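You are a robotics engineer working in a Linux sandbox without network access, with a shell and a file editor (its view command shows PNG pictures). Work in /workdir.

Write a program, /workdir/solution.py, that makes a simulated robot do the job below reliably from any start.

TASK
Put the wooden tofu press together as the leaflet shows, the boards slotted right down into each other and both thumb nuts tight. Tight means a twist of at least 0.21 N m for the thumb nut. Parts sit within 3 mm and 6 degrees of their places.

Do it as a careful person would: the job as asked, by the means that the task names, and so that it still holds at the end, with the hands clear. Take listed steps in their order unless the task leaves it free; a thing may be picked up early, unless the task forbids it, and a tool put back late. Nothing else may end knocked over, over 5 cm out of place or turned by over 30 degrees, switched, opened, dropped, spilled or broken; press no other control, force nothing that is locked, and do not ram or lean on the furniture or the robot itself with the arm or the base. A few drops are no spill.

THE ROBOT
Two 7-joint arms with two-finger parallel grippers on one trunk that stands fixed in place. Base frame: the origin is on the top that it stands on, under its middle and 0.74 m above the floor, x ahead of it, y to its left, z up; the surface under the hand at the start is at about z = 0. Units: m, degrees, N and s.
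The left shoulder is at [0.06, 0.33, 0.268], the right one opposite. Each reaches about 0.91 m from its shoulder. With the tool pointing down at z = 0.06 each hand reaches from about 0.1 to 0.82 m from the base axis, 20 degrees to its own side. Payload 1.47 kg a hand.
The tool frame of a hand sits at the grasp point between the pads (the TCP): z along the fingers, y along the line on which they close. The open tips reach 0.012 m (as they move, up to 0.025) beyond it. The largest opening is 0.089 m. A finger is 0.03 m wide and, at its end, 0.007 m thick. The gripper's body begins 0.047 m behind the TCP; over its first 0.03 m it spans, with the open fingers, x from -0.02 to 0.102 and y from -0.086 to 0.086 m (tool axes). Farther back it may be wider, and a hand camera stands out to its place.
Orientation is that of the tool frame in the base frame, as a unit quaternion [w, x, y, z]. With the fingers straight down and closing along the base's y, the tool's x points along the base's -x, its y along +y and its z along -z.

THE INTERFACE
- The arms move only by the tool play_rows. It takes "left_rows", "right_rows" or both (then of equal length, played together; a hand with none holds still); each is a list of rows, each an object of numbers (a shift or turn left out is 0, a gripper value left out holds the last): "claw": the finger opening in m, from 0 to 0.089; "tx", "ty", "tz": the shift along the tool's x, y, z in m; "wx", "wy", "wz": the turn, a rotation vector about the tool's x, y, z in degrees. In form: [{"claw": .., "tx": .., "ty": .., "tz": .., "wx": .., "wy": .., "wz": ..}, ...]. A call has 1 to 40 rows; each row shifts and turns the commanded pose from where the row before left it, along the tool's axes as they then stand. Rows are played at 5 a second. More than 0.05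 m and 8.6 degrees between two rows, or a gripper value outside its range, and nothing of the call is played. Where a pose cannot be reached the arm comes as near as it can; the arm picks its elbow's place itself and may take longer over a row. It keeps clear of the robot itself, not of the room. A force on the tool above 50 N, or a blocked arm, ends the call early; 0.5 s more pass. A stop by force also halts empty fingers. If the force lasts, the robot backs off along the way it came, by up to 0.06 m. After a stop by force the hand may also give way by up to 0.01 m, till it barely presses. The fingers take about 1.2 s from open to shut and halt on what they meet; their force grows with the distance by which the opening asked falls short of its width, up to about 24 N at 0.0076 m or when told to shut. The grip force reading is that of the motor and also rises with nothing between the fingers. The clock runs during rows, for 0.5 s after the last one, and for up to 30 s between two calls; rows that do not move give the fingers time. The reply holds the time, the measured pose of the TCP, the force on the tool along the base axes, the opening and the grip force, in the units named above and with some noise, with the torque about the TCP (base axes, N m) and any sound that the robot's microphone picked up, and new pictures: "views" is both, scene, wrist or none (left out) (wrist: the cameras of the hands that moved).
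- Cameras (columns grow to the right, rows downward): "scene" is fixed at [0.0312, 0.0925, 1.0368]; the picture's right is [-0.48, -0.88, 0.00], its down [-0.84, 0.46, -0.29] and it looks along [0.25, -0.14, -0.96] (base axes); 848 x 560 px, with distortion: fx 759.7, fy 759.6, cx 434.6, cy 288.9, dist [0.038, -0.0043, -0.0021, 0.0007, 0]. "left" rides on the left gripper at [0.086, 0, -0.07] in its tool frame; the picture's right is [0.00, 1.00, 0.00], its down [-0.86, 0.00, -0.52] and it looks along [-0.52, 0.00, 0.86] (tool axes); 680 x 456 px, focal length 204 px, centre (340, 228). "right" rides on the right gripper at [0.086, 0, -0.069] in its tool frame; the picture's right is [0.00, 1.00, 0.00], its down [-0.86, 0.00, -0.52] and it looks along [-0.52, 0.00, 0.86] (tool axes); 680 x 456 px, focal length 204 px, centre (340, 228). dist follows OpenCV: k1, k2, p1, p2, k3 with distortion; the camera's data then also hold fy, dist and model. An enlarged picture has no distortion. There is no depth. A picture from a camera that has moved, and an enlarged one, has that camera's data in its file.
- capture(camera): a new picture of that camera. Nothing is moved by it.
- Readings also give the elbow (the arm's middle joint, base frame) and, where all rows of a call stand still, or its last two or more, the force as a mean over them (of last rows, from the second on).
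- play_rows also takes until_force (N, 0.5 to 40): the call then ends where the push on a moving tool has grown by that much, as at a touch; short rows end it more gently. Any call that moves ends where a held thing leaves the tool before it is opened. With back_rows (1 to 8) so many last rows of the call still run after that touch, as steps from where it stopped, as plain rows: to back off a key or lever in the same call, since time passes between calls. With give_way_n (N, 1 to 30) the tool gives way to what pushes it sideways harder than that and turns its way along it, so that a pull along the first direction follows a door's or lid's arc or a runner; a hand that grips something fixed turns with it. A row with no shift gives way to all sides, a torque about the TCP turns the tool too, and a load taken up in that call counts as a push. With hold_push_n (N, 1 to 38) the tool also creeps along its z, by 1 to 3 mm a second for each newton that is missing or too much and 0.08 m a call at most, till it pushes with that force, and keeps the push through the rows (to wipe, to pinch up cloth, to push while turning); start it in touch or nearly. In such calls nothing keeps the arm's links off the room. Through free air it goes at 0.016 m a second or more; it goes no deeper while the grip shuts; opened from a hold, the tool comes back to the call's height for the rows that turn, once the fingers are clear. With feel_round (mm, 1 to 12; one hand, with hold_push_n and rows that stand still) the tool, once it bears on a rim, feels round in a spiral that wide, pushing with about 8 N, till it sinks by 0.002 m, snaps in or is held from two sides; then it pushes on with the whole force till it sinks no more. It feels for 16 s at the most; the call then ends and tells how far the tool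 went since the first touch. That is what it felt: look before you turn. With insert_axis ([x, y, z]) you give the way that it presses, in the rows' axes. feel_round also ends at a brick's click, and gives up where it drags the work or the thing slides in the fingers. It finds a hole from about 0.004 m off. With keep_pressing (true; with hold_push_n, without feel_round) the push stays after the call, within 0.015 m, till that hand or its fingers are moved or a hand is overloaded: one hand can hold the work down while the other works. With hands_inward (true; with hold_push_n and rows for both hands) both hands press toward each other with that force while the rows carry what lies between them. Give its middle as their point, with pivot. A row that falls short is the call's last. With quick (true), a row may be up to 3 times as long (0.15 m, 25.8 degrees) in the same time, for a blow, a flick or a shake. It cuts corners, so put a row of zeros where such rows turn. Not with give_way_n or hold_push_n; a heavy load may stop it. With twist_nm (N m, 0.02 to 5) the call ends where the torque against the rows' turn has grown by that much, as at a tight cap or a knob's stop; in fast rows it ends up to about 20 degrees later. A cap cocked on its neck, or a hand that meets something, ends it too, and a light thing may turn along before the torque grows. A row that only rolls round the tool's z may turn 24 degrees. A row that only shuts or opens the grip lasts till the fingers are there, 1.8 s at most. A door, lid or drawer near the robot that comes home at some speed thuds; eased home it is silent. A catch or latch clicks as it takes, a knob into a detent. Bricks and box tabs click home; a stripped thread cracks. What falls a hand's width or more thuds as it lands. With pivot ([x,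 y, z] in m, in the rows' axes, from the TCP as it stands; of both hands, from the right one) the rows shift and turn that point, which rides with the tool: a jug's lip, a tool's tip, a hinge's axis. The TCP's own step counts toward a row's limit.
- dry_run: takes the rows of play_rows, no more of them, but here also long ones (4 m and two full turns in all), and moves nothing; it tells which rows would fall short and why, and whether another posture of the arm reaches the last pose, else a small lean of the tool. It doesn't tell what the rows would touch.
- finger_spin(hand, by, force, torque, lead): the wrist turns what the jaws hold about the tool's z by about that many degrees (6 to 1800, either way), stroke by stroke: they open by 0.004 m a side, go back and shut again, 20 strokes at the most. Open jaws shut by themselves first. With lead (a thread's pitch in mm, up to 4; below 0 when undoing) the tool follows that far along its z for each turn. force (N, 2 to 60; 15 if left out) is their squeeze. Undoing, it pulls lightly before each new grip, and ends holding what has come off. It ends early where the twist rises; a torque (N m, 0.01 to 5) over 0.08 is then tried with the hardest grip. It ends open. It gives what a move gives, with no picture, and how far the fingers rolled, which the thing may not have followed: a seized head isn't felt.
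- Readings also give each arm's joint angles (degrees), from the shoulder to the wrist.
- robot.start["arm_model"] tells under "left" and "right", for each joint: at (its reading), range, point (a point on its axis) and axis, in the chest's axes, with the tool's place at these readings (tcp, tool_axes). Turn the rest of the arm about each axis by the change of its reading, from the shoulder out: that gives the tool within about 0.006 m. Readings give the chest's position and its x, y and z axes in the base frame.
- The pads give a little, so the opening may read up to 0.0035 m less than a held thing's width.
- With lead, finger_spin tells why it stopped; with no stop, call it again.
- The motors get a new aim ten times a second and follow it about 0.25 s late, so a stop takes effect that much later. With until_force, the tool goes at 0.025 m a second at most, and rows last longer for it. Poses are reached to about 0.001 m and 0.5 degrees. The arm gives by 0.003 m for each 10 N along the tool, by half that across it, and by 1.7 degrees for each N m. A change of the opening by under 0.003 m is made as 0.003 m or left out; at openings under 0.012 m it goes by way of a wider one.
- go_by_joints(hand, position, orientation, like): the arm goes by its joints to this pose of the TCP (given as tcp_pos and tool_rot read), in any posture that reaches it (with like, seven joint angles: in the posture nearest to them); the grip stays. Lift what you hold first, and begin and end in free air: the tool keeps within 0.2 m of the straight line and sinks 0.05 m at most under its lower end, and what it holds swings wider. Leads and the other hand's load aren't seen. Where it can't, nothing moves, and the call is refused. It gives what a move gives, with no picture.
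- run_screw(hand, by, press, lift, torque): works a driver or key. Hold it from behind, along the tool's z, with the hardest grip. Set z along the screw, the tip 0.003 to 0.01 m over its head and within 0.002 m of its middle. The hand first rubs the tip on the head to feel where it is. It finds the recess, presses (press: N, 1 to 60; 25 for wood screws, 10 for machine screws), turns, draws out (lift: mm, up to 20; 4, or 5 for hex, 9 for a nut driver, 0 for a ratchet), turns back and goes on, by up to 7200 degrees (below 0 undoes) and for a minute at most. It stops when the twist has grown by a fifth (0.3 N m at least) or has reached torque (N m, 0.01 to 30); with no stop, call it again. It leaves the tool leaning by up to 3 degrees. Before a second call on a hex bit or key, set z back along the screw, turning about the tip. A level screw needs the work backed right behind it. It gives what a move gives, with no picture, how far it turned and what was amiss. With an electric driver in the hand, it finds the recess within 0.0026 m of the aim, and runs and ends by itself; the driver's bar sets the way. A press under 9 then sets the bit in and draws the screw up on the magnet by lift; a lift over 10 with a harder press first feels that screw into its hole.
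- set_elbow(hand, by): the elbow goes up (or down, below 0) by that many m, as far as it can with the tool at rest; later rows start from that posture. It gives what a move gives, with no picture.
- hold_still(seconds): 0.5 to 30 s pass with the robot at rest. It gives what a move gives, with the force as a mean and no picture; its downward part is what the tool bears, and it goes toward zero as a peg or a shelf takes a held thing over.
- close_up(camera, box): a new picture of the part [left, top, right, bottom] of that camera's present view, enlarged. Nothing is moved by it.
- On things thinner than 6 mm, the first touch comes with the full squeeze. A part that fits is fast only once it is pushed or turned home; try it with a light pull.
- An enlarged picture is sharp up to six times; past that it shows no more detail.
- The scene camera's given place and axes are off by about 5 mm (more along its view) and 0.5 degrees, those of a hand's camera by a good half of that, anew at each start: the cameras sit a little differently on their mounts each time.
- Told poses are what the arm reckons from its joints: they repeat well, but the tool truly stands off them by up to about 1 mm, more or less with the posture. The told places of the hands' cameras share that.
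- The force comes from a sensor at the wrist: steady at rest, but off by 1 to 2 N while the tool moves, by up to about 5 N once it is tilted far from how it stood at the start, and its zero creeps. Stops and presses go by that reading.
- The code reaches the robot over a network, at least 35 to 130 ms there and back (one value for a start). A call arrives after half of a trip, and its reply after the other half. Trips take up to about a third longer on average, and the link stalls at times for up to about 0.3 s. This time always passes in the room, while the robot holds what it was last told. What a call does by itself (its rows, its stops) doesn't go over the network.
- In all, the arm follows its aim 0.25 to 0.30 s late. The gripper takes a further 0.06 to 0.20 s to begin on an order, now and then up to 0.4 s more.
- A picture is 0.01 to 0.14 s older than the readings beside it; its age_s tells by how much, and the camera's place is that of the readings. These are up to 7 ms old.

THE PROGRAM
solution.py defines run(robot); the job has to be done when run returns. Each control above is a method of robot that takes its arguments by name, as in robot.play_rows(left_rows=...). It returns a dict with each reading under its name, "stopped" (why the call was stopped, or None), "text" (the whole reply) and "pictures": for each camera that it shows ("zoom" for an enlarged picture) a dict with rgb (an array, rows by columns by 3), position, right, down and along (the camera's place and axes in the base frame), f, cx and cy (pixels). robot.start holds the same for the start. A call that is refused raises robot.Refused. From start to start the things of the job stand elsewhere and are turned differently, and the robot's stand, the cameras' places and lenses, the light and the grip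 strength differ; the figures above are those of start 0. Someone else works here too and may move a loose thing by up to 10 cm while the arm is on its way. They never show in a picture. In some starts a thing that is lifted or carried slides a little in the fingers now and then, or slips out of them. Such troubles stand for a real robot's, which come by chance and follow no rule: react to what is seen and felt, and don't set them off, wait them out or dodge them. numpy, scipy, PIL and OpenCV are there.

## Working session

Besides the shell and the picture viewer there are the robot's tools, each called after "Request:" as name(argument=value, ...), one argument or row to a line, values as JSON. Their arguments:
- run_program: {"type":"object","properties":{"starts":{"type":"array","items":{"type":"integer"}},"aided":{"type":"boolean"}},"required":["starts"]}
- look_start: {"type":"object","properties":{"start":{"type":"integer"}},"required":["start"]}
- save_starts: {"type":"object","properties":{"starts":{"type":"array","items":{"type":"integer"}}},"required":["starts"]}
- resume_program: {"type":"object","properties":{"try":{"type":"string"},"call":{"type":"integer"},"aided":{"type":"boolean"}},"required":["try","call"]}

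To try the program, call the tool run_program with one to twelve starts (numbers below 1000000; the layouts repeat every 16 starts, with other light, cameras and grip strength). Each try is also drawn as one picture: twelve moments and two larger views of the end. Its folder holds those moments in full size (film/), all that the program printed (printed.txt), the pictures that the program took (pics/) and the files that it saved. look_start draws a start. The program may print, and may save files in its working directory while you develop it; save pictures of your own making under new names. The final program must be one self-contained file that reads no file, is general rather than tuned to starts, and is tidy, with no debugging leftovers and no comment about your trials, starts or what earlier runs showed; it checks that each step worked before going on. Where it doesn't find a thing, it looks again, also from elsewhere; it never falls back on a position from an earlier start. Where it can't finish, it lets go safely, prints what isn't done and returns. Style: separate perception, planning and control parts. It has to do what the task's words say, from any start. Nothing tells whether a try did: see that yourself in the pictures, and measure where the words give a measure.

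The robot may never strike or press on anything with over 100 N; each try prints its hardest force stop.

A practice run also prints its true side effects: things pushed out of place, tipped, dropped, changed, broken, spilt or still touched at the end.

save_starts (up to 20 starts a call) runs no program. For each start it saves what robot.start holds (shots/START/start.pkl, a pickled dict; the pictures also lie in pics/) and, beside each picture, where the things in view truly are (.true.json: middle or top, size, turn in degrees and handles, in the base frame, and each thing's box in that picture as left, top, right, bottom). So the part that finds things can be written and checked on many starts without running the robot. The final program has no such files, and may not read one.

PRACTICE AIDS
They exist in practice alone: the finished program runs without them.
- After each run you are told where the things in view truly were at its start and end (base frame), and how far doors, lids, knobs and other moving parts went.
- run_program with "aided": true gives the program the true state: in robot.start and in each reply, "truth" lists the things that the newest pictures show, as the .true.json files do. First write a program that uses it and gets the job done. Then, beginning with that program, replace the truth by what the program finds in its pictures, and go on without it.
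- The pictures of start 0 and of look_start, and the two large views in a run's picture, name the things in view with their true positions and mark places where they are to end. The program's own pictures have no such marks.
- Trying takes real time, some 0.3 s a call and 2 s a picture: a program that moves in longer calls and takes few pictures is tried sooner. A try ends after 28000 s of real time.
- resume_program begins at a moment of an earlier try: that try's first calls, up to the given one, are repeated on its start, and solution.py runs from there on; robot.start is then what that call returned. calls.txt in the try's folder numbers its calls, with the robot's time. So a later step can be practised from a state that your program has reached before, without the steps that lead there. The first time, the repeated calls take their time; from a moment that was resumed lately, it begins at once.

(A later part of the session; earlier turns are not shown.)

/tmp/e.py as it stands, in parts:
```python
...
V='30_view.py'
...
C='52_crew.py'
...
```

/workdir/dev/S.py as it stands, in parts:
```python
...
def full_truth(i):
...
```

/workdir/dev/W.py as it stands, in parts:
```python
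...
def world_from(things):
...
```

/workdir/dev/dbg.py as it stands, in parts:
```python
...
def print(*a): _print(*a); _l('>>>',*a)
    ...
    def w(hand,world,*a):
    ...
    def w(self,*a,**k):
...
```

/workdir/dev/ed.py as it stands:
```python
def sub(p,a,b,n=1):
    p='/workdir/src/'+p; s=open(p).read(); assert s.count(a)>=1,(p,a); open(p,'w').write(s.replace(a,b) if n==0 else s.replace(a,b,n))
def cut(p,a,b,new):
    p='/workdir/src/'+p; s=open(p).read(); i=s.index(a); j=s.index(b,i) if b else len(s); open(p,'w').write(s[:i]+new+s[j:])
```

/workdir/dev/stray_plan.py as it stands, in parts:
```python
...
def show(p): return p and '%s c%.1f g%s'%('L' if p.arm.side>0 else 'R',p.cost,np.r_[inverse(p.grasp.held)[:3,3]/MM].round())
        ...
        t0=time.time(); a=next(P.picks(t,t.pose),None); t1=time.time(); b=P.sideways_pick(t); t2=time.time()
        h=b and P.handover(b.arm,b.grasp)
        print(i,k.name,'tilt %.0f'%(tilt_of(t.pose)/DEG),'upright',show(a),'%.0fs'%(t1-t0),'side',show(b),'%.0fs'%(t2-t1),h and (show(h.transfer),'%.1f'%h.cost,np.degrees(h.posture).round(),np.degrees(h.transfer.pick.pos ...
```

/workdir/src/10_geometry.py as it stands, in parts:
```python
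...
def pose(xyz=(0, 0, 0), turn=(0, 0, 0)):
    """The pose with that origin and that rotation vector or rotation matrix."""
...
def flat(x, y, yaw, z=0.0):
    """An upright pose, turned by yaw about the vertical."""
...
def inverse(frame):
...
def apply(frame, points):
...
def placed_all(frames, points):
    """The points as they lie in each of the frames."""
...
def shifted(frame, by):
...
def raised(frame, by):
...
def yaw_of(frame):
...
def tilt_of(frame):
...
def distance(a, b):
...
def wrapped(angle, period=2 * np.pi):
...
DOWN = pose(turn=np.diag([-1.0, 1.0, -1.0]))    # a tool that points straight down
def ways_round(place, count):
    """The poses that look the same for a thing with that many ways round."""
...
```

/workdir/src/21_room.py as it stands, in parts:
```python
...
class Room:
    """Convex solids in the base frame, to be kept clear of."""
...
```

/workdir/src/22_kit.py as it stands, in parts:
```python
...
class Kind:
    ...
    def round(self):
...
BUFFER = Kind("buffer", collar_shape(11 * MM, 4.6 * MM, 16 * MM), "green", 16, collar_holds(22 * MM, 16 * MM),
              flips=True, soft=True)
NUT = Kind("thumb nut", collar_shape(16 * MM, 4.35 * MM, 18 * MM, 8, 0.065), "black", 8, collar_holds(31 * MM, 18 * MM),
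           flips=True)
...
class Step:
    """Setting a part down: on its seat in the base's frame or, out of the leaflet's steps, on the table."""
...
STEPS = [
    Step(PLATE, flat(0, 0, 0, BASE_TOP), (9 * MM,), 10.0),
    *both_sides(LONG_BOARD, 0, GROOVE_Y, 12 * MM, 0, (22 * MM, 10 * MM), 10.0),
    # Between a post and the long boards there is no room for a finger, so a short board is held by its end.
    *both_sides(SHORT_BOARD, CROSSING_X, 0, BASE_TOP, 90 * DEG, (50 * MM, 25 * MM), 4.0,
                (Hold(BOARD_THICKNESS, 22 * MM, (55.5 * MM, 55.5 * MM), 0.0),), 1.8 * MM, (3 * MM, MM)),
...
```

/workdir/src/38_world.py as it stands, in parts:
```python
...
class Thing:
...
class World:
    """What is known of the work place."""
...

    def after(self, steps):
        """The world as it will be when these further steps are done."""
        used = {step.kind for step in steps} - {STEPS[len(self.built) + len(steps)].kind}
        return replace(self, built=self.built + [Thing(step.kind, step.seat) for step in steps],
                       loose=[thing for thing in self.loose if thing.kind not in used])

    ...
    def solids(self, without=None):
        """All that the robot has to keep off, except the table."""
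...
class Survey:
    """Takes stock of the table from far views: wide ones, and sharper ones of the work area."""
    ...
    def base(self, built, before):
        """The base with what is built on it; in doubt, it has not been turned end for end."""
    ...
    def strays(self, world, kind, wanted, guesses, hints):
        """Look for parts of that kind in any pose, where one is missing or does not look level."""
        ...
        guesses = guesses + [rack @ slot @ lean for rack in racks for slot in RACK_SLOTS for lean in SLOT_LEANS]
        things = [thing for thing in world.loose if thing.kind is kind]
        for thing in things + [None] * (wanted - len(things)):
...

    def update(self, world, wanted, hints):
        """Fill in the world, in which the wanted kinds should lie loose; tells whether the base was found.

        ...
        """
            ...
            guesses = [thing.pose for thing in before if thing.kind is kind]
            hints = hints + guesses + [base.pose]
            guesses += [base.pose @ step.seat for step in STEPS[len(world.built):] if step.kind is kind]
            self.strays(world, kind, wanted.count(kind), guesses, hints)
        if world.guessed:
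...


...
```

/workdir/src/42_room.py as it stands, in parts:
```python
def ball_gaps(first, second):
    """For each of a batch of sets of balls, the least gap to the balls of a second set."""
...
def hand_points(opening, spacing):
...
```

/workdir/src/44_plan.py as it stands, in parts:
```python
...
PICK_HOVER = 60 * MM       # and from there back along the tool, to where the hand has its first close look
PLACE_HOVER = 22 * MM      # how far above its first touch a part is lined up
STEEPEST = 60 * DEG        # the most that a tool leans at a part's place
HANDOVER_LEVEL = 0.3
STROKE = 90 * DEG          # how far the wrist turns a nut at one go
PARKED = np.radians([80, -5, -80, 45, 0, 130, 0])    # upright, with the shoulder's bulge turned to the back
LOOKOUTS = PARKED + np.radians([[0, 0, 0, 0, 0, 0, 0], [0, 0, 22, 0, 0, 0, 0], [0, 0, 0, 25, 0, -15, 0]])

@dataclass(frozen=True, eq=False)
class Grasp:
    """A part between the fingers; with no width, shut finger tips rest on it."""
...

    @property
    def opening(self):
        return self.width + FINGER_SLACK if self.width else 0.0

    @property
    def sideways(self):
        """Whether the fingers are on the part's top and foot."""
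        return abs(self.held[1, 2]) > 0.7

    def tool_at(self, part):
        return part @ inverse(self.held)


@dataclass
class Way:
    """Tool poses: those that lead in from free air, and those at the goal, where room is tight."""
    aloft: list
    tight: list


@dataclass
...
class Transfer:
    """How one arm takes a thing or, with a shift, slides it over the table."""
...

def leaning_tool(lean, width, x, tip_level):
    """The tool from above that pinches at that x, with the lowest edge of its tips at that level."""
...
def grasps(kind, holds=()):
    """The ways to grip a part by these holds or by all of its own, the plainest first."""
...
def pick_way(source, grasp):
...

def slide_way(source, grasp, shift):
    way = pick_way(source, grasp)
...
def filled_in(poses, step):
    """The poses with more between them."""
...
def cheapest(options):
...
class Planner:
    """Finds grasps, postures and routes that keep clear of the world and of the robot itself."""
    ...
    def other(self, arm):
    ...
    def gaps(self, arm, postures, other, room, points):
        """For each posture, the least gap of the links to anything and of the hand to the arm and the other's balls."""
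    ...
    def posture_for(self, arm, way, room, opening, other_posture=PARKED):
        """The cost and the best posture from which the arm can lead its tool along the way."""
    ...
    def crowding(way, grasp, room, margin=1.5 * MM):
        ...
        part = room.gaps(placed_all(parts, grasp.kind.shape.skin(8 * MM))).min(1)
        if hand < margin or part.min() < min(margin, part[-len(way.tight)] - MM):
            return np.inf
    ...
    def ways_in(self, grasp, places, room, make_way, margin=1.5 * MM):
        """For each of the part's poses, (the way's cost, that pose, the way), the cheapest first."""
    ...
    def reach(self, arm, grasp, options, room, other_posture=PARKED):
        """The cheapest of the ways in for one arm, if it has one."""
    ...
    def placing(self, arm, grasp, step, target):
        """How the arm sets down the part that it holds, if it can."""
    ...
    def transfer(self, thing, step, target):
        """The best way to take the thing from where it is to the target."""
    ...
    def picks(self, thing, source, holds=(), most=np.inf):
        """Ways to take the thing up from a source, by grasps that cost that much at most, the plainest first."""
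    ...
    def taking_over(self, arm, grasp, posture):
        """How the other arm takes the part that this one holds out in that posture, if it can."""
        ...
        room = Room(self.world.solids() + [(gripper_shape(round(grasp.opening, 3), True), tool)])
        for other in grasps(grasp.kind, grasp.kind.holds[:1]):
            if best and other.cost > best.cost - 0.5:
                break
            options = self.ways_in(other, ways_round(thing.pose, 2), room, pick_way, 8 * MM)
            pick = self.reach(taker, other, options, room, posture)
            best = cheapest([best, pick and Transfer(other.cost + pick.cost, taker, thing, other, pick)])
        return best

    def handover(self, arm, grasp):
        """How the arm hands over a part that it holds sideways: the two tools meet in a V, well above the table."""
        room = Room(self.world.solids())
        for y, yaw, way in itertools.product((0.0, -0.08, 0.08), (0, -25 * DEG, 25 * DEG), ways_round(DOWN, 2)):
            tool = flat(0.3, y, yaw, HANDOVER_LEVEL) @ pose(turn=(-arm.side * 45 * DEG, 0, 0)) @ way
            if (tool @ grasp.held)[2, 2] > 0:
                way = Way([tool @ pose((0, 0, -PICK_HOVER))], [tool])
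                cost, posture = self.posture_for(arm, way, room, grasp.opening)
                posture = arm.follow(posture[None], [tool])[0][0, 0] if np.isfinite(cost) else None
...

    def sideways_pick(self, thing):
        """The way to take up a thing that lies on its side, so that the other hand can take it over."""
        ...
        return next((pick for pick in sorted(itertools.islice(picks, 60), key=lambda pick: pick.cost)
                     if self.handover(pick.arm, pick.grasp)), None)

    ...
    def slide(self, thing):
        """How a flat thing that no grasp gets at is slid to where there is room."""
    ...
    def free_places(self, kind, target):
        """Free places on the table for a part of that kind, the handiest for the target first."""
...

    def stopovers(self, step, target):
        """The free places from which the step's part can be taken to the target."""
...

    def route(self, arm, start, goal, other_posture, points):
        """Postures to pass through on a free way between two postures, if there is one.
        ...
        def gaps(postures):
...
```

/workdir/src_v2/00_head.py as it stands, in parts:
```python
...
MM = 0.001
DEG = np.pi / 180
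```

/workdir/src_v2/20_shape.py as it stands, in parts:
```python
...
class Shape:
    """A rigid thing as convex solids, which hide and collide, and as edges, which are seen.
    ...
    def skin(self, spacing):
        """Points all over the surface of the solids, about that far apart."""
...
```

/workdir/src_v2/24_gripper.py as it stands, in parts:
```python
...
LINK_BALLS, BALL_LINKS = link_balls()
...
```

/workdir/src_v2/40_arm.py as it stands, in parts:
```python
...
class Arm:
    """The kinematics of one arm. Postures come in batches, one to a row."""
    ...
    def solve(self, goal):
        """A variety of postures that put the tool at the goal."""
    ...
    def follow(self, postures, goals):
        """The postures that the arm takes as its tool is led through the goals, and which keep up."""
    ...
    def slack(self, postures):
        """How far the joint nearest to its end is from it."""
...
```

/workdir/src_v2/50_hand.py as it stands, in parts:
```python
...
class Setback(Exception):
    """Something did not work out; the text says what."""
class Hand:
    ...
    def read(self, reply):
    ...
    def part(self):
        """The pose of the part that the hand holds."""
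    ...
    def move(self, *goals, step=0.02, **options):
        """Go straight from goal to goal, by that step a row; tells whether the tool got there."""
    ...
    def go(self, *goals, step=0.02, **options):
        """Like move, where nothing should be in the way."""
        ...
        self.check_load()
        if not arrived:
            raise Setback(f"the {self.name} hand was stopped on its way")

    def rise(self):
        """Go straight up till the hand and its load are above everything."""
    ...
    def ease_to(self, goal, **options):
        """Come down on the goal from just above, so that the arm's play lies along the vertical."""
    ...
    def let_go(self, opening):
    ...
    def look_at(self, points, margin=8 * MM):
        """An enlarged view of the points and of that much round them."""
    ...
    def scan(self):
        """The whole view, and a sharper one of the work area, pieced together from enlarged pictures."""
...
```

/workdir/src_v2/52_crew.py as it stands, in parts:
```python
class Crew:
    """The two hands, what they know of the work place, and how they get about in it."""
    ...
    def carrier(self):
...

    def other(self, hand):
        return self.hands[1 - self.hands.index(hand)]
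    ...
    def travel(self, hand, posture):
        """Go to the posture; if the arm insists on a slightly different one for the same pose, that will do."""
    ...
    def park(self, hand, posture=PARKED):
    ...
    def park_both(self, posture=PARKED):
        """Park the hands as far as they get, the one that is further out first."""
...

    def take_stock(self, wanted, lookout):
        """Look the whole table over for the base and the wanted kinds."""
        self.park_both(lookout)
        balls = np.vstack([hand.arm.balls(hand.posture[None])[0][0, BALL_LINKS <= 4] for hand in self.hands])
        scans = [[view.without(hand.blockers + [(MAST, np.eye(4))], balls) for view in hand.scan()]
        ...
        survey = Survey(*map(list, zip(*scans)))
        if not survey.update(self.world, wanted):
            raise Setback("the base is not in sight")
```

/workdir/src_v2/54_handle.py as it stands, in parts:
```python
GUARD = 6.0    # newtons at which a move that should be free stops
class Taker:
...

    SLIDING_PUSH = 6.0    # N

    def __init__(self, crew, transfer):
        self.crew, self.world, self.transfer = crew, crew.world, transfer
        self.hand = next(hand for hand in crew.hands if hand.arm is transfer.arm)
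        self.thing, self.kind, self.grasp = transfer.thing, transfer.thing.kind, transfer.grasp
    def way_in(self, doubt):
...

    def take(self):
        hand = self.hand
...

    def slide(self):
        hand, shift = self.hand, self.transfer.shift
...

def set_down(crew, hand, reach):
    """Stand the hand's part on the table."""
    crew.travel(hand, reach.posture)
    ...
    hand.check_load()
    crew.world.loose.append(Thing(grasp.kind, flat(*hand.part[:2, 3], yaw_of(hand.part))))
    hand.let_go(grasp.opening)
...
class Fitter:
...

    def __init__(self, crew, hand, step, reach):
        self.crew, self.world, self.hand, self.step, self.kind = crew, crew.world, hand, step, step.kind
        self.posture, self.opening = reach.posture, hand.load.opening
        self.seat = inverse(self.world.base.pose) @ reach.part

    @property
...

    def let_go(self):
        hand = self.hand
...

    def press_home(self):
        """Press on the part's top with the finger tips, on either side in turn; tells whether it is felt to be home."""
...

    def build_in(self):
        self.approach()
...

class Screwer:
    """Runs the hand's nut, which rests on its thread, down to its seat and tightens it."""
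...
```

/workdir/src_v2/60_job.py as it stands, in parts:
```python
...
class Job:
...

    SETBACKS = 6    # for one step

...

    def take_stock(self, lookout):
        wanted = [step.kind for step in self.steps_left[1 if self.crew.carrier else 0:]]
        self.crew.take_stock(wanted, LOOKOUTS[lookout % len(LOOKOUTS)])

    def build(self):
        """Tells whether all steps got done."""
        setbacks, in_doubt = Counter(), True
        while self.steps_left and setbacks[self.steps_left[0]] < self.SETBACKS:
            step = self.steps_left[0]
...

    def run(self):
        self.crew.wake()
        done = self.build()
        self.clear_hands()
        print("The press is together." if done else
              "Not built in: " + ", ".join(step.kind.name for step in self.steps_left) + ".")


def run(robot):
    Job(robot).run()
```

```bash
cd /workdir; python3 - <<'E'
exec(open('/workdir/dev/ed.py').read())
sub('44_plan.py','''    aloft: list
    tight: list
''','''    aloft: list
    tight: list
    loaded: bool = True    # the part goes along the way too
''')
sub('44_plan.py','''        if hand < margin or part.min() < min(margin, part[-len(way.tight)] - MM):''','''        if hand < margin or way.loaded and part.min() < min(margin, part[-len(way.tight)] - MM):''')
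sub('44_plan.py','''def slide_way(''','''def handover_way(source, grasp):
    return replace(pick_way(source, grasp), loaded=False)


def slide_way(''')
cut('44_plan.py','        for other in grasps(grasp.kind, grasp.kind.holds[:1]):','    def sideways_pick','''        for other in grasps(grasp.kind, grasp.kind.holds[:1]):
            if other.held[2, 2] < -np.cos(DEG):
                options = self.ways_in(other, ways_round(thing.pose, 2), room, handover_way, 8 * MM)
                pick = self.reach(taker, other, options, room, posture)
                best = cheapest([best, pick and Transfer(other.cost + pick.cost, taker, thing, other, pick)])
        return best

    def holding_out(self, arm, grasp):
        """The posture in which the arm offers a part that it holds sideways; the two tools will meet in a V."""
        tools = [pose(HANDOVER_PLACE, (-arm.side * 45 * DEG, 0, 0)) @ way for way in ways_round(DOWN, 2)]
        tool = max(tools, key=lambda tool: (tool @ grasp.held)[2, 2])
        way = Way([tool, tool @ pose((0, 0, -PICK_HOVER))], [tool])
        cost, posture = self.posture_for(arm, way, Room(self.world.solids()), grasp.opening)
        return posture if np.isfinite(cost) and self.taking_over(arm, grasp, posture) else None

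''')
sub('44_plan.py','if self.handover(pick.arm, pick.grasp)), None)','if self.holding_out(pick.arm, pick.grasp) is not None), None)')
sub('44_plan.py','HANDOVER_LEVEL = 0.3','HANDOVER_PLACE = (0.3, 0, 0.3)')
cut('44_plan.py','@dataclass\nclass Handover','def leaning_tool','')
s=open('dev/stray_plan.py').read()
s=s.replace("h=b and P.handover(b.arm,b.grasp)","q=b and P.holding_out(b.arm,b.grasp); h=b and P.taking_over(b.arm,b.grasp,q)").replace("(show(h.transfer),'%.1f'%h.cost,np.degrees(h.posture).round(),np.degrees(h.transfer.pick.posture).round())","(show(h),np.degrees(q).round(),np.degrees(h.pick.posture).round(),P.route(h.arm,PARKED,h.pick.posture,q,hand_points(.022,.018)) is not None)")
open('dev/stray_plan.py','w').write(s)
E
export OMP_NUM_THREADS=1; timeout 500 python3 dev/stray_plan.py 3 4 > /tmp/a.txt 2>&1 & timeout 500 python3 dev/stray_plan.py 5 6 7 8 > /tmp/b.txt 2>&1; wait; cat /tmp/a.txt /tmp/b.txt
```

```text
3 short board tilt 17 upright R c0.0 g[ 0.  0. 50.] 0s side None 0s None
3 short board tilt 90 upright None 0s side R c1.6 g[-36.  23.  25.] 6s ('L c0.2 g[10.  0. 50.]', array([  66.,  -38.,  -21.,  152.,   32.,   34., -156.]), array([ 20., -55.,   1., 149.,  45.,  73.,   2.]), True)
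4 long board tilt 56 upright None 3s side None 0s None
4 long board tilt 16 upright R c3.1 g[ 0.  0. 72.] 1s side None 0s None
5 short board tilt 93 upright None 0s side L c0.1 g[-10.  21.  25.] 4s ('R c0.6 g[-35.   0.  50.]', array([ 36., -35.,   5., 149.,  53.,  46.,   8.]), array([ 41., -39., -16., 139.,  34.,  61.,  14.]), True)
6 long board tilt 39 upright L c2.4 g[21.  0. 61.] 0s side None 0s None
7 long board tilt 18 upright R c0.0 g[ 0.  0. 60.] 0s side None 0s None
8 short board tilt 17 upright R c1.7 g[-42.   0.  52.] 0s side None 0s None
8 short board tilt 71 upright None 0s side None 0s None
```

```bash
cd /workdir; python3 - <<'E'
exec(open('/workdir/dev/ed.py').read())
sub('38_world.py','''    def after(self, steps):
        """The world as it will be when these further steps are done."""
        used = {step.kind for step in steps} - {STEPS[len(self.built) + len(steps)].kind}
''','''    @property
    def steps_left(self):
        return STEPS[len(self.built):]

    def step_for(self, kind):
        return next(step for step in self.steps_left if step.kind is kind)

    def seat_of(self, step):
        return self.base.pose @ step.seat

    def loose_ones(self, kind):
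        return [thing for thing in self.loose if thing.kind is kind]

    def up_to(self, step):
        """The world as it will be when that step's turn has come."""
        steps = self.steps_left[:self.steps_left.index(step)]
        used = {earlier.kind for earlier in steps} - {step.kind}
''')
sub('38_world.py','things = [thing for thing in world.loose if thing.kind is kind]','things = world.loose_ones(kind)')
sub('38_world.py','''            hints = hints + guesses + [base.pose]
            guesses += [base.pose @ step.seat for step in STEPS[len(world.built):] if step.kind is kind]
            self.strays(world, kind, wanted.count(kind), guesses, hints)''','''            guesses.append(world.seat_of(world.step_for(kind)))
            self.strays(world, kind, wanted.count(kind), guesses, hints + guesses)''')
cut('44_plan.py','    def stopovers(self','    def route(','')
open('src/46_choose.py','w').write('''class Chooser:
    """Decides which part is taken next, and how."""

    def __init__(self, planner):
        self.planner, self.world = planner, planner.world

    def ahead(self, step):
        """A planner for the time when that step's turn has come."""
        return Planner(self.planner.arms, self.world.up_to(step))

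    def stopovers(self, kind):
        """The free places from which a part of that kind can be taken to its seat when its turn comes."""
        step = self.world.step_for(kind)
        later, target = self.ahead(step), self.world.seat_of(step)
        return (place for place in self.planner.free_places(kind, target)
                if later.transfer(Thing(kind, place), step, target))

    def to_stopover(self, things):
        kind = things[0].kind
        transfers = (cheapest(self.planner.transfer(thing, Step(kind, None), place) for thing in things)
                     for place in self.stopovers(kind))
        return next(filter(None, transfers), None)

    def making_way(self):
        """The taking of a part that can be gripped now, but no longer once the press has grown beside it."""
        for thing in self.world.loose:
            if distance(thing.pose, self.world.base.pose) < 0.2:
                later = self.ahead(self.world.step_for(thing.kind))
                if not any(later.picks(thing, thing.pose)) and any(self.planner.picks(thing, thing.pose)):
                    return self.to_stopover([thing])
        return None

    def for_step(self, step):
        """The taking of a part for the step: straight, by a stopover, from hand to hand or, at worst, a slide."""
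        planner, things = self.planner, self.world.loose_ones(step.kind)
        handy = [thing for thing in things if any(planner.picks(thing, thing.pose))]
        return (cheapest(planner.transfer(thing, step, self.world.seat_of(step)) for thing in handy)
                or handy and self.to_stopover(handy)
                or cheapest(map(planner.sideways_pick, things))
                or cheapest(map(planner.slide, things)))

    def lodged(self, step):
        """How to get at a part that has fallen into the step's place, or has been left in it, if there is one."""
        target = self.world.seat_of(step)
        for thing in self.world.loose_ones(step.kind):
            x, y, z = (thing.pose - target)[:3, 3]
            entered = z < step.gates[-1] + (3 * MM if step.screwed else -2 * MM)
            square = step.kind.round or abs(wrapped(yaw_of(thing.pose) - yaw_of(target), np.pi)) < 5 * DEG
            if entered and square and np.hypot(x, y) < 4 * MM and tilt_of(thing.pose) < 10 * DEG:
                rest = replace(self.world, loose=[other for other in self.world.loose if other is not thing])
                planner = Planner(self.planner.arms, rest)
                for grasp, arm in itertools.product(grasps(step.kind, step.holds), planner.arms):
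                    reach = planner.placing(arm, grasp, step, target)
                    if reach:
                        return Transfer(reach.cost, arm, thing, grasp, replace(reach, part=raised(reach.part, z)))
        return None
''')
# ---- control
sub('50_hand.py','''        if not arrived:
''','''        if not arrived and distance(self.tool, goals[-1]) > 3 * MM:
''')
sub('52_crew.py','''    def other(self, hand):''','''    def hand_of(self, arm):
        return next(hand for hand in self.hands if hand.arm is arm)

    def other(self, hand):''')
cut('52_crew.py','    def take_stock','        balls = np','''    def take_stock(self, lookout):
        """Look the whole table over for the base and for the parts that are still to be built in."""
        hints = [hand.tool for hand in self.hands if hand.tool[2, 3] < 0.45] + self.planner.tried[-2:]
        self.park_both(lookout)
        wanted = [step.kind for step in self.world.steps_left]
        if self.carrier:
            wanted.remove(self.carrier.load.kind)
''')
sub('52_crew.py','survey.update(self.world, wanted)','survey.update(self.world, wanted, hints)')
sub('54_handle.py','self.hand = next(hand for hand in crew.hands if hand.arm is transfer.arm)','self.hand = crew.hand_of(transfer.arm)')
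cut('54_handle.py','    def take(self):','    def slide(self)','''    def take_hold(self):
        hand = self.hand
        hand.go(self.come_near().tight[0], step=0.004, until_force=GUARD)
        way = self.way_in(2 * MM)
        if distance(hand.tool, way.tight[0]) > 1.2 * MM:
            hand.ease_to(way.tight[0], until_force=GUARD)
        self.grip()

    def take(self):
        hand = self.hand
        self.take_hold()
        top, hover, lifted = pick_way(hand.part, hand.load).aloft
        if not hand.move(lifted, step=0.005, until_force=self.MOST_PULL):
            hand.let_go(self.grasp.opening)
            raise Setback(f"the {self.kind.name} does not come free")
        hand.go(hover, top)
        watch_load(hand, self.world, [hand.look_at(apply(hand.part, self.kind.corners))])

''')
sub('54_handle.py','''    SLIDING_PUSH = 6.0    # N
''','''    SLIDING_PUSH = 6.0    # N
    MOST_PULL = 9.0
''')
sub('54_handle.py','''def set_down(crew, hand, reach):
    """Stand the hand's part on the table."""''','''def hand_over(crew, giver, posture):
    """Hold the part out in that posture, and let the other hand take it by its top."""
    crew.travel(giver, posture)
    watch_load(giver, crew.world, [giver.look_at(apply(giver.part, giver.load.kind.corners))])
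    transfer = crew.planner.taking_over(giver.arm, giver.load, giver.posture)
    if not transfer:
        raise Setback(f"the other hand does not get at the {giver.load.kind.name}")
    crew.world.loose.append(transfer.thing)
    Taker(crew, transfer).take_hold()
    giver.let_go(giver.load.opening)
    giver.go(giver.tool @ pose((0, 0, -0.11)), step=0.01, until_force=GUARD)


def set_down(crew, hand, reach):
    """Set the hand's part down on the table."""''')
sub('54_handle.py','Thing(grasp.kind, flat(*hand.part[:2, 3], yaw_of(hand.part)))','Thing(grasp.kind, reach.part)')
sub('54_handle.py','''    def __init__(self, crew, hand, step, reach):
        self.crew, self.world, self.hand, self.step, self.kind = crew, crew.world, hand, step, step.kind
        self.posture, self.opening = reach.posture, hand.load.opening
        self.seat = inverse(self.world.base.pose) @ reach.part
''','''    def __init__(self, crew, hand, step, reach):
        self.crew, self.world, self.hand, self.step, self.kind = crew, crew.world, hand, step, step.kind
        self.posture = reach.posture
        self.seat = flat(*step.seat[:2, 3], yaw_of(inverse(self.world.base.pose) @ reach.part), step.seat[2, 3])
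''')
cut('54_handle.py','    def let_go(self):','    def press_home','')
cut('54_handle.py','    def build_in(self):','class Screwer','''    def finish(self):
        """Screw the held part home if it is a nut, let go, and see to it that the part sits right."""
        hand, opening = self.hand, self.hand.load.opening
        home = self.height < self.HOME or self.step.screwed
        if self.step.screwed:
            Screwer(hand, self.target).screw_home()
        hand.let_go(opening)
        hand.go(raised(hand.tool, self.step.gates[0] + PLACE_HOVER), step=0.005, until_force=GUARD)
        if not (home and self.looks_right()) and (self.kind.round or not (self.press_home() or self.looks_right())):
            raise Setback(f"the {self.kind.name} does not sit right")
        self.world.built.append(Thing(self.kind, self.seat))
        hand.rise()

    def build_in(self):
        self.approach()
        self.insert()
        self.finish()

    def take_over(self, transfer):
        """Go on with a part that is in its place already, but perhaps not home."""
        Taker(self.crew, transfer).take_hold()
        self.measure()
        if not self.step.screwed:
            self.lower(-3 * MM)
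        self.finish()


''')
cut('60_job.py','    SETBACKS = 6','    def run(self):','''    SETBACKS = 7    # for one step
    MOVES = 30

    def __init__(self, robot):
        self.crew, self.failures = Crew(robot), (Setback, robot.Refused)
        self.world, self.planner, self.chooser = self.crew.world, self.crew.planner, Chooser(self.crew.planner)
        self.taken_over = Counter()

    def fetch(self, step):
        """With empty hands: take a part up, slide one out, or go on with one that is in its place."""
        crew, chooser = self.crew, self.chooser
        if not self.world.loose_ones(step.kind):
            raise Setback(f"no {step.kind.name} is in sight")
        lodged = (step.screwed or self.taken_over[step] < 2) and chooser.lodged(step)
        transfer = lodged or chooser.making_way() or chooser.for_step(step)
        if not transfer:
            raise Setback(f"the {step.kind.name} is out of reach")
        hand = crew.hand_of(transfer.arm)
        crew.park(crew.other(hand))
        if lodged:
            self.taken_over[step] += 1
            Fitter(crew, hand, step, transfer.pick).take_over(transfer)
        elif transfer.shift is None:
            Taker(crew, transfer).take()
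        else:
            Taker(crew, transfer).slide()

    def put_aside(self, hand, places):
        """Set the hand's part down at the first of the places that it gets to."""
        kind = hand.load.kind
        rests = [hold.rest for hold in (kind.side_holds if hand.load.sideways else kind.holds[:1])]
        for target in (place @ rest for place in places for rest in rests):
            reach = self.planner.placing(hand.arm, hand.load, Step(kind, None), target)
            if reach:
                return set_down(self.crew, hand, reach)
        raise Setback(f"there is no place to set the {kind.name} down")

    def deliver(self, hand, step):
        """With a part in the hand: build it in, hand it over, or set it down for another grasp."""
        crew, load = self.crew, hand.load
        crew.park(crew.other(hand))
        if load.sideways:
            posture = self.planner.holding_out(hand.arm, load)
            if posture is None:
                return self.put_aside(hand, self.planner.free_places(load.kind, hand.part))
            return hand_over(crew, hand, posture)
        reach = load.kind is step.kind and self.planner.placing(hand.arm, load, step, self.world.seat_of(step))
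        if reach:
            return Fitter(crew, hand, step, reach).build_in()
        return self.put_aside(hand, self.chooser.stopovers(load.kind))

    def build(self):
        """Work till all steps are done, or one has been tried long enough."""
        setbacks, moves, in_doubt = Counter(), Counter(), True
        while self.world.steps_left:
            step = self.world.steps_left[0]
            moves[step] += 1
            if setbacks[step] >= self.SETBACKS or moves[step] > self.MOVES:
                return
            try:
                if in_doubt:
                    self.crew.take_stock(LOOKOUTS[max(setbacks[step] - 1, 0) % len(LOOKOUTS)])
                in_doubt = False
                if self.crew.carrier:
                    self.deliver(self.crew.carrier, step)
                else:
                    self.fetch(step)
            except self.failures as setback:
                print(f"Setback: {setback}.")
                setbacks[step] += 1
                in_doubt = True

    def clear_hands(self):
        """Set down what is still held, and park."""
        for _ in range(3):
            hand = self.crew.carrier
            try:
                if hand:
                    hand.rise()
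                    self.put_aside(hand, self.planner.free_places(hand.load.kind, hand.part))
            except self.failures as setback:
                print(f"Setback: {setback}.")
        self.crew.park_both()

''')
cut('60_job.py','        done = self.build()','def run(robot)','''        self.build()
        self.clear_hands()
        missing = ", ".join(step.kind.name for step in self.world.steps_left)
        print(f"Not built in: {missing}." if missing else "The press is together.")


''')
E
cat > dev/plan_test.py <<'E'
exec(open('dev/S.py').read())
for i in map(int,sys.argv[1:]):
    s=pickle.load(open(f'shots/{i}/start.pkl','rb')); w=world_from(full_truth(i)); chest=pose(s['chest position']); T0=time.time()
    if i!=11:
        wide,til=scan(i); w2=World(w.walls,Shape()); Survey(wide,til).update(w2,[st.kind for st in STEPS],[]); w=w2
    arms=[Arm(s['arm_model'][h],chest) for h in('left','right')]; P=Planner(arms,w); out=[]; C=Chooser(P)
    for _ in range(20):
        if not w.steps_left: break
        st=w.steps_left[0]; t0=time.time(); o=''; tg=w.seat_of(st)
        tr=C.making_way() or C.for_step(st)
        if not tr:
            out.append('%s NONE %.0fs'%(st.kind.name[:5],time.time()-t0)); w.loose.remove(w.loose_ones(st.kind)[0]); w.built.append(Thing(st.kind,st.seat)); continue
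        if tr.shift is not None:
            out.append('SLIDE %s %s c%.1f'%(st.kind.name[:5],tr.shift.round(3),tr.cost)); tr.thing.pose=shifted(tr.thing.pose,tr.shift); continue
        w.loose.remove(tr.thing); g=tr.grasp; k=g.kind
        pts=np.r_[hand_points(g.width,.018),apply(g.held,k.shape.skin(.012))]
        r1=P.route(tr.arm,PARKED,tr.pick.posture,PARKED,hand_points(g.opening,.018)); pl=k is st.kind and P.placing(tr.arm,g,st,tg)
        if not pl:
            pl=next(filter(None,(P.placing(tr.arm,g,Step(k,None),p) for p in C.stopovers(k))),None); o='ASIDE %s->%s '%(tr.thing.pose[:2,3].round(2),pl and pl.part[:2,3].round(2))
        r2=P.route(tr.arm,tr.pick.posture,pl.posture,PARKED,pts)
        if o or not r1 or not r2 or tr.cost>3 or time.time()-t0>15: out.append(o+'%s %s c%.1f/%.1f r%s%s %.0fs'%(k.name[:5],'L' if tr.arm.side>0 else 'R',tr.cost,g.cost,len(r1) if r1 else 'X',len(r2) if r2 else 'X',time.time()-t0))
        if o: w.loose.append(Thing(k,pl.part))
        else: w.built.append(Thing(st.kind,st.seat))
    print(i,' | '.join(out),'total %.0fs'%(time.time()-T0),flush=True)
E
export OMP_NUM_THREADS=1; python3 dev/plan_test.py 15 14 13 12 11 10 9 8 > /tmp/a.txt 2>&1 & python3 dev/plan_test.py 0 1 2 3 4 5 6 7 > /tmp/b.txt 2>&1; wait; cat /tmp/a.txt /tmp/b.txt
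```

```text
Still running in the background as job /tmp/bash_jobs.1000/7b2a0fe87037 (pid 7079).
```

```bash
cat /tmp/bash_jobs.1000/7b2a0fe87037/stdout /tmp/bash_jobs.1000/7b2a0fe87037/stderr
```

```text
15 short R c3.4/0.0 r11 2s | ASIDE [ 0.12 -0.46]->[ 0.2  -0.03] thumb R c0.7/0.6 r11 4s total 60s
14 short R c3.3/0.0 r11 2s | ASIDE [ 0.09 -0.25]->[0.35 0.18] thumb R c2.2/0.8 r11 13s total 56s
13 short R c3.6/0.0 r21 2s total 45s
12 short R c3.3/0.0 r11 2s total 45s
11 short R c3.8/0.0 r11 2s | short R c5.6/3.0 r21 2s total 37s
10 SLIDE drain [0.07 0.   0.  ] c1.7 | short L c3.5/0.0 r11 1s total 149s
9 drain R c1.3/0.6 r11 24s | long  R c1.4/0.3 r11 26s | long  R c0.6/0.4 r11 24s | short R c3.6/0.0 r11 18s | short R c2.0/0.0 r11 19s | plung L c0.2/0.0 r11 19s | press R c0.6/0.3 r11 24s | buffe L c0.4/0.0 r11 21s | buffe R c0.0/0.0 r11 19s | ASIDE [ 0.11 -0.44]->[ 0.4 -0.3] thumb R c1.0/0.8 r11 29s | thumb R c0.3/0.0 r11 31s | thumb NONE 102s total 366s
8 long  R c1.5/0.3 r11 16s | short R c3.4/0.0 r21 2s | ASIDE [ 0.1  -0.01]->[0.15 0.  ] thumb L c0.7/0.4 r11 3s total 63s
0 short R c3.3/0.0 r11 1s total 39s
1 short R c3.5/0.0 r21 3s total 54s
2 short R c3.6/0.0 r21 2s total 68s
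3 short L c3.5/0.0 r11 2s total 38s
4 short R c4.1/0.0 r21 3s | ASIDE [ 0.19 -0.4 ]->[0.32 0.15] short R c0.9/0.6 r11 11s | plung R c1.3/0.7 r11 16s total 63s
5 short R c3.3/0.0 r11 2s total 59s
6 short R c3.4/0.0 r11 2s total 40s
7 short R c3.4/0.0 r21 2s total 39s
```

```bash
cd /workdir; cat > /tmp/n.py <<'E'
exec(open('dev/S.py').read())
for i,kind in((9,NUT),(15,BUFFER)):
    s=pickle.load(open(f'shots/{i}/start.pkl','rb')); w=world_from(full_truth(i)); chest=pose(s['chest position'])
    arms=[Arm(s['arm_model'][h],chest) for h in('left','right')]; P=Planner(arms,w); C=Chooser(P)
    print(arms[1].shoulder,'base',w.base.pose[:2,3],yaw_of(w.base.pose)/DEG)
    for t in w.loose_ones(kind):
        for name,Q in(('now',P),('later',C.ahead(w.step_for(kind)))):
            ps=list(itertools.islice(Q.picks(t,t.pose),12))
            print(i,t.pose[:2,3],name,[('%.1f/%.1f'%(p.cost,p.grasp.cost)) for p in ps])
E
OMP_NUM_THREADS=1 python3 /tmp/n.py; grep -H "TAKE thumb" runs/*start{9,25,41,57}/log.txt 2>/dev/null | tail
```

```text
[ 0.06  -0.33   0.268] base [ 0.269 -0.245] -91.0
9 [ 0.112 -0.252] now []
9 [ 0.112 -0.252] later []
9 [ 0.116 -0.436] now ['1.6/0.4', '1.0/0.6', '2.0/0.6', '0.9/0.8', '1.4/0.8', '3.6/2.4', '3.0/2.6', '4.0/2.6', '2.9/2.8', '3.4/2.8']
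9 [ 0.116 -0.436] later ['1.6/0.4', '1.0/0.6', '2.0/0.6', '0.9/0.8', '1.4/0.8', '3.6/2.4', '3.0/2.6', '4.0/2.6', '2.9/2.8', '3.4/2.8']
[ 0.06  -0.33   0.268] base [ 0.261 -0.207] -87.0
15 [ 0.168 -0.262] now ['2.3/0.0', '0.9/0.2', '1.3/0.2', '1.1/0.4', '1.6/0.4', '2.0/0.4', '1.9/0.6', '1.8/0.6', '2.4/0.6', '2.4/0.6', '2.8/0.8', '1.8/0.8']
15 [ 0.168 -0.262] later ['1.8/0.2', '3.7/2.2']
15 [ 0.457 -0.168] now ['0.2/0.0', '0.0/0.0', '0.4/0.2', '0.2/0.2', '0.4/0.2', '0.2/0.2', '0.6/0.4', '0.4/0.4', '0.6/0.4', '0.5/0.4', '0.8/0.6', '0.6/0.6']
15 [ 0.457 -0.168] later ['0.2/0.0', '0.0/0.0', '0.4/0.2', '0.2/0.2', '0.4/0.2', '0.2/0.2', '0.6/0.4', '0.4/0.4', '0.6/0.4', '0.5/0.4', '0.8/0.6', '0.6/0.6']
runs/031_start57/log.txt: 416  684.0 == TAKE thumb nut right cost 0.9 [ 114.49 -437.86   -0.02] grasp [  5.38 -30.  ]
runs/031_start57/log.txt: 437  739.3 == TAKE thumb nut right cost 0.2 [ 399.82 -300.68    0.  ] grasp [0. 0.]
runs/031_start57/log.txt: 540  926.9 == TAKE thumb nut right cost 1.5 [ 110.41 -252.88   -0.  ] grasp [  9.69 -40.  ]
runs/031_start57/log.txt: 560  981.2 == TAKE thumb nut right cost 0.0 [225.96 -49.09   0.  ] grasp [0. 0.]
```

View /workdir/runs/035_start57/d/001_survey.jpg

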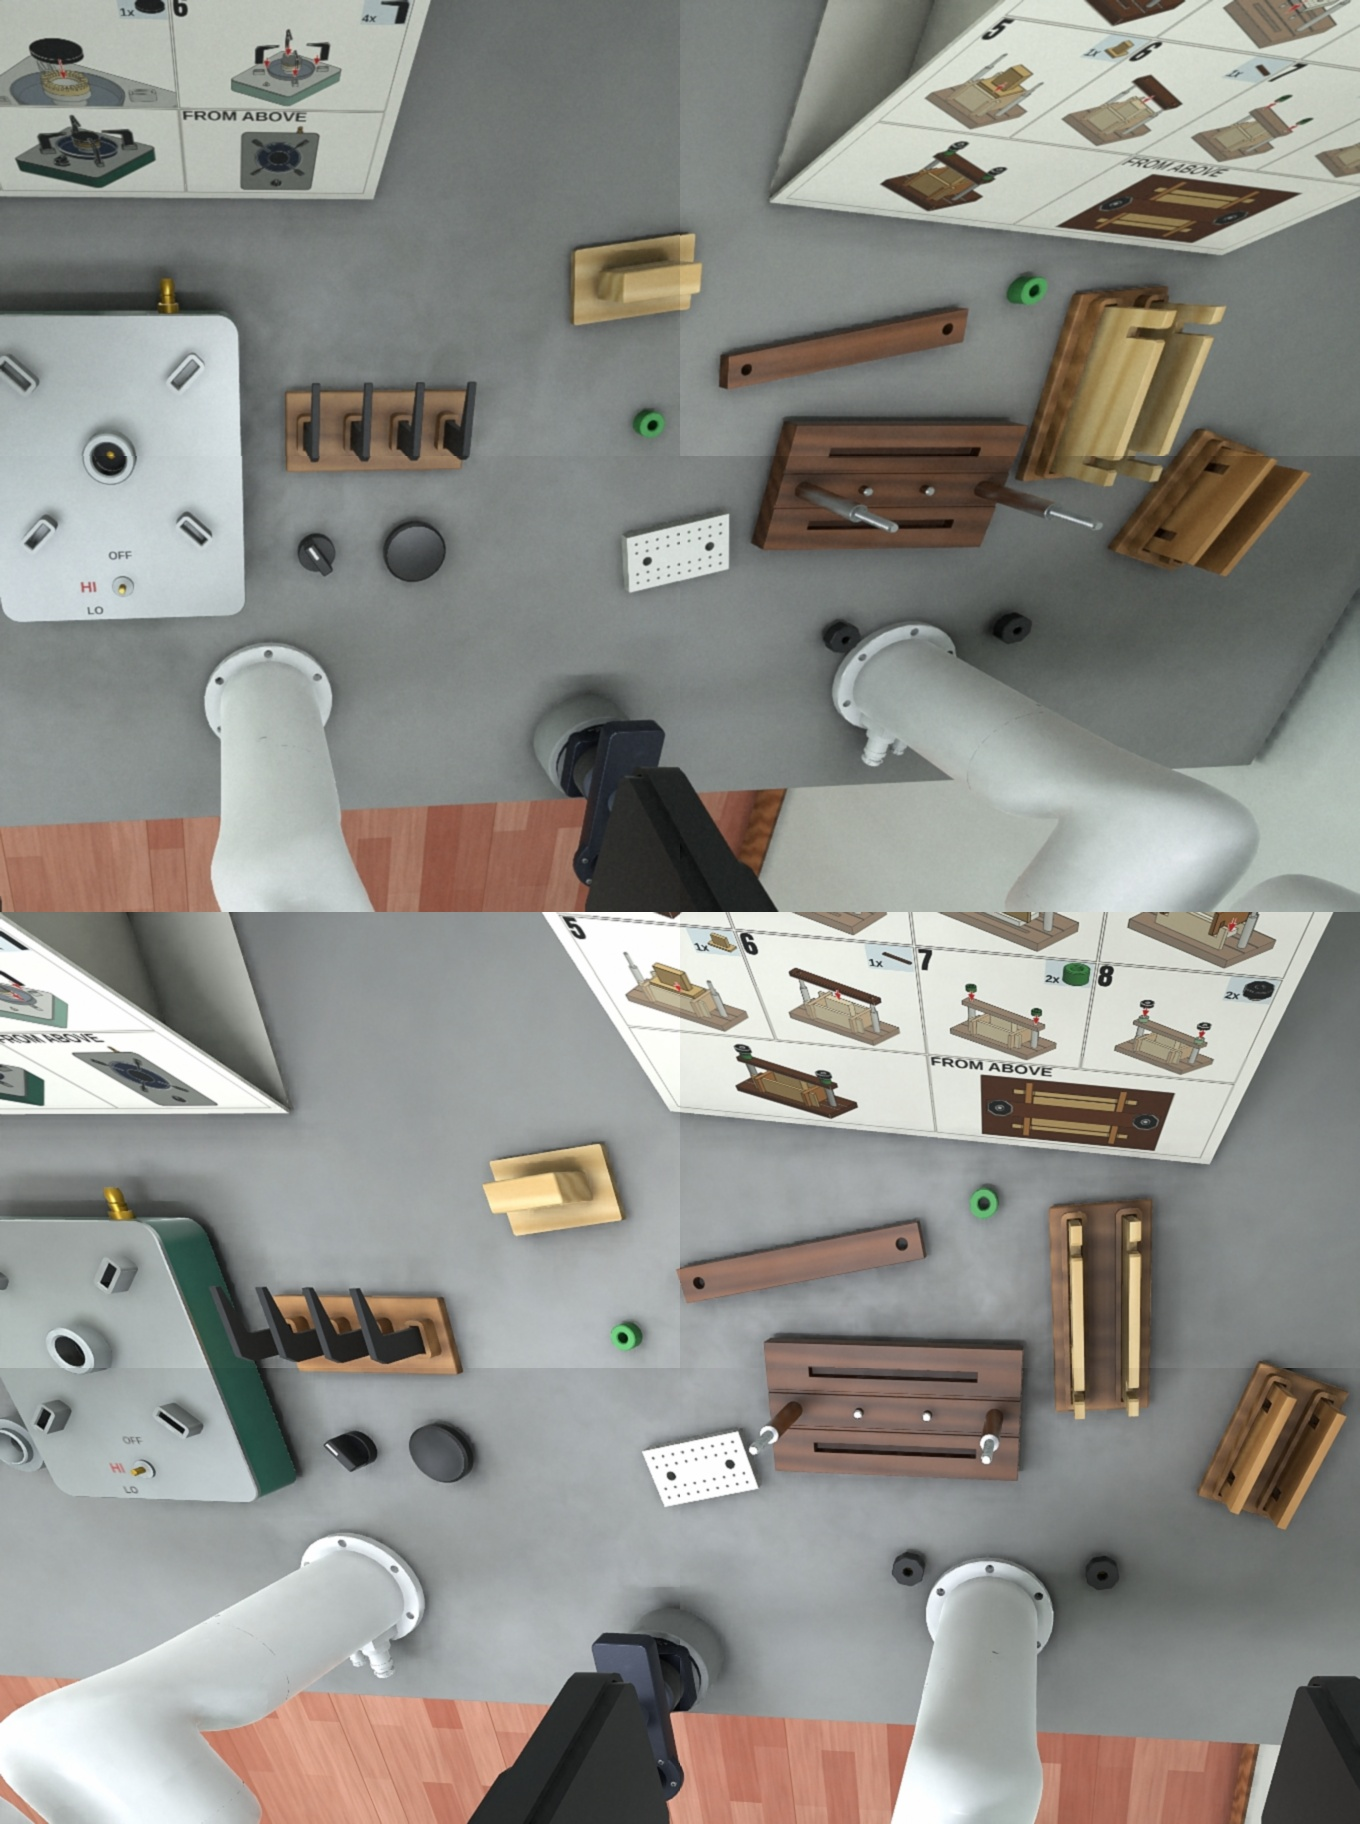

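```bash
cd /workdir; cat > /tmp/n.py <<'E'
exec(open('dev/S.py').read())
i=9;kind=NUT
s=pickle.load(open(f'shots/{i}/start.pkl','rb')); w=world_from(full_truth(i)); chest=pose(s['chest position'])
arms=[Arm(s['arm_model'][h],chest) for h in('left','right')]; P=Planner(arms,w); t=w.loose_ones(kind)[0]; room=Room(w.solids(t))
print(t.pose[:3,3],yaw_of(t.pose)/DEG)
for lean in (0,20,30,40,50):
  for sg in (1,-1):
    g=Grasp(NUT,.031,inverse(leaning_tool(sg*lean*DEG,.031,0,.003)))
    for c,part,way in P.ways_in(g,ways_round(t.pose,8),room,pick_way):
        if np.isinf(c): continue
        for arm in arms:
            poses=(way.aloft+way.tight)[::-1]; q=arm.solve(poses[0])
            if not len(q): continue
            track,ok=arm.follow(q,filled_in(poses,.05)); pts=hand_points(g.opening,.025)
            balls,tools=arm.balls(track.reshape(-1,7)); hand=placed_all(tools,pts); hand=np.concatenate([hand,0*hand[...,:1]],2); mv=balls[:,BALL_LINKS>=2]; other=P.other(arm).balls(PARKED[None])[0][0]
            G=np.array([room.gaps(mv[...,:3],mv[...,3]).min(1),ball_gaps(mv,other),ball_gaps(balls[:,BALL_LINKS>=5],balls[:,BALL_LINKS<=2]),ball_gaps(hand,other),ball_gaps(hand,balls[:,BALL_LINKS<=3]),P.pedestals.gaps(hand[...,:3]).min(1)]).reshape(6,*track.shape[:2]).min(2)
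            sl=arm.slack(track).min(1); m=np.where(ok,np.minimum(G.min(0),sl/DEG*1.5e-3),-1); j=m.argmax()
            if m[j]>-.004: print(sg*lean,'yaw %.0f'%(yaw_of(part)/DEG),arm.side,'c%.1f'%c,(G[:,j]/MM).round(),'slack %.0f'%(sl[j]/DEG))
E
OMP_NUM_THREADS=1 python3 /tmp/n.py; grep -A8 "926.9 == TAKE" runs/031_start57/log.txt | cut -c1-160
```

```text
[ 0.112 -0.252  0.   ] 168.0
-20 yaw -147 1.0 c0.0 [ 42.  57. 201.  11. 334.   1.] slack 71
-20 yaw -102 1.0 c0.0 [ 50.  57. 174.  12. 374.   1.] slack 22
-30 yaw -102 1.0 c0.0 [ 41.  84. 157.  13. 359.   0.] slack 35
-30 yaw -102 -1.0 c0.0 [ 50. 340.  62. 362.  13.   0.] slack 10
-30 yaw -147 1.0 c0.8 [ 33.  84. 159.  13. 332.   0.] slack 67
-30 yaw -147 -1.0 c0.8 [ 38. 433.  55. 417.  13.   0.] slack 8
40 yaw 33 1.0 c0.0 [  6. 112. 146.  17. 313.   0.] slack 54
40 yaw 33 -1.0 c0.0 [  6. 424.  84. 408.  17.   0.] slack 18
40 yaw 78 1.0 c0.0 [ 39. 112. 143.  17. 284.   1.] slack 43
40 yaw 78 -1.0 c0.0 [ 14. 294.  94. 344.  17.   1.] slack 18
-40 yaw -102 1.0 c0.0 [ 33. 112. 152.  18. 287.   3.] slack 14
-40 yaw -102 -1.0 c0.0 [ 45. 294.  89. 344.  18.   3.] slack 19
50 yaw 78 1.0 c0.0 [ 14. 136. 151.  22. 316.   5.] slack 39
50 yaw 78 -1.0 c0.0 [ 29. 257.  31. 316.  19.   5.] slack 6
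 540  926.9 == TAKE thumb nut right cost 1.5 [ 110.41 -252.88   -0.  ] grasp [  9.69 -40.  ]
 545  944.6   see#191 loose s0.83 w0.79 n190 [-1.09  1.26  0.36  0.    0.   -1.51]
 548  951.8   see#192 loose s0.66 w0.38 n147 [-0.52 -0.02 -0.12  0.    0.   -0.39]
 550  954.2   gripped 32.1 27.5 [-0.    0.    0.44  0.   -0.1   0.  ]
 553  958.5   see#193 held0.5 s0.67 w0.50 n143 [-0.16  0.07 -0.02 -0.01 -0.02  0.51]
 553  958.5   see#194 held6.0 s0.68 w0.53 n145 [ 0.1   0.08 -0.3  -0.    0.01  0.51]
 556  964.1   see#195 held0.5 s0.62 w0.53 n133 [-0.15  0.04 -0.06 -0.01 -0.02  0.51]
 556  964.1   see#196 held6.0 s0.63 w0.57 n135 [ 0.21 -0.01 -0.26 -0.    0.02  0.  ]
 558  975.0   stop right row 14:  F [0.3 0.5 1. ] op 32.1 z 31.5
```

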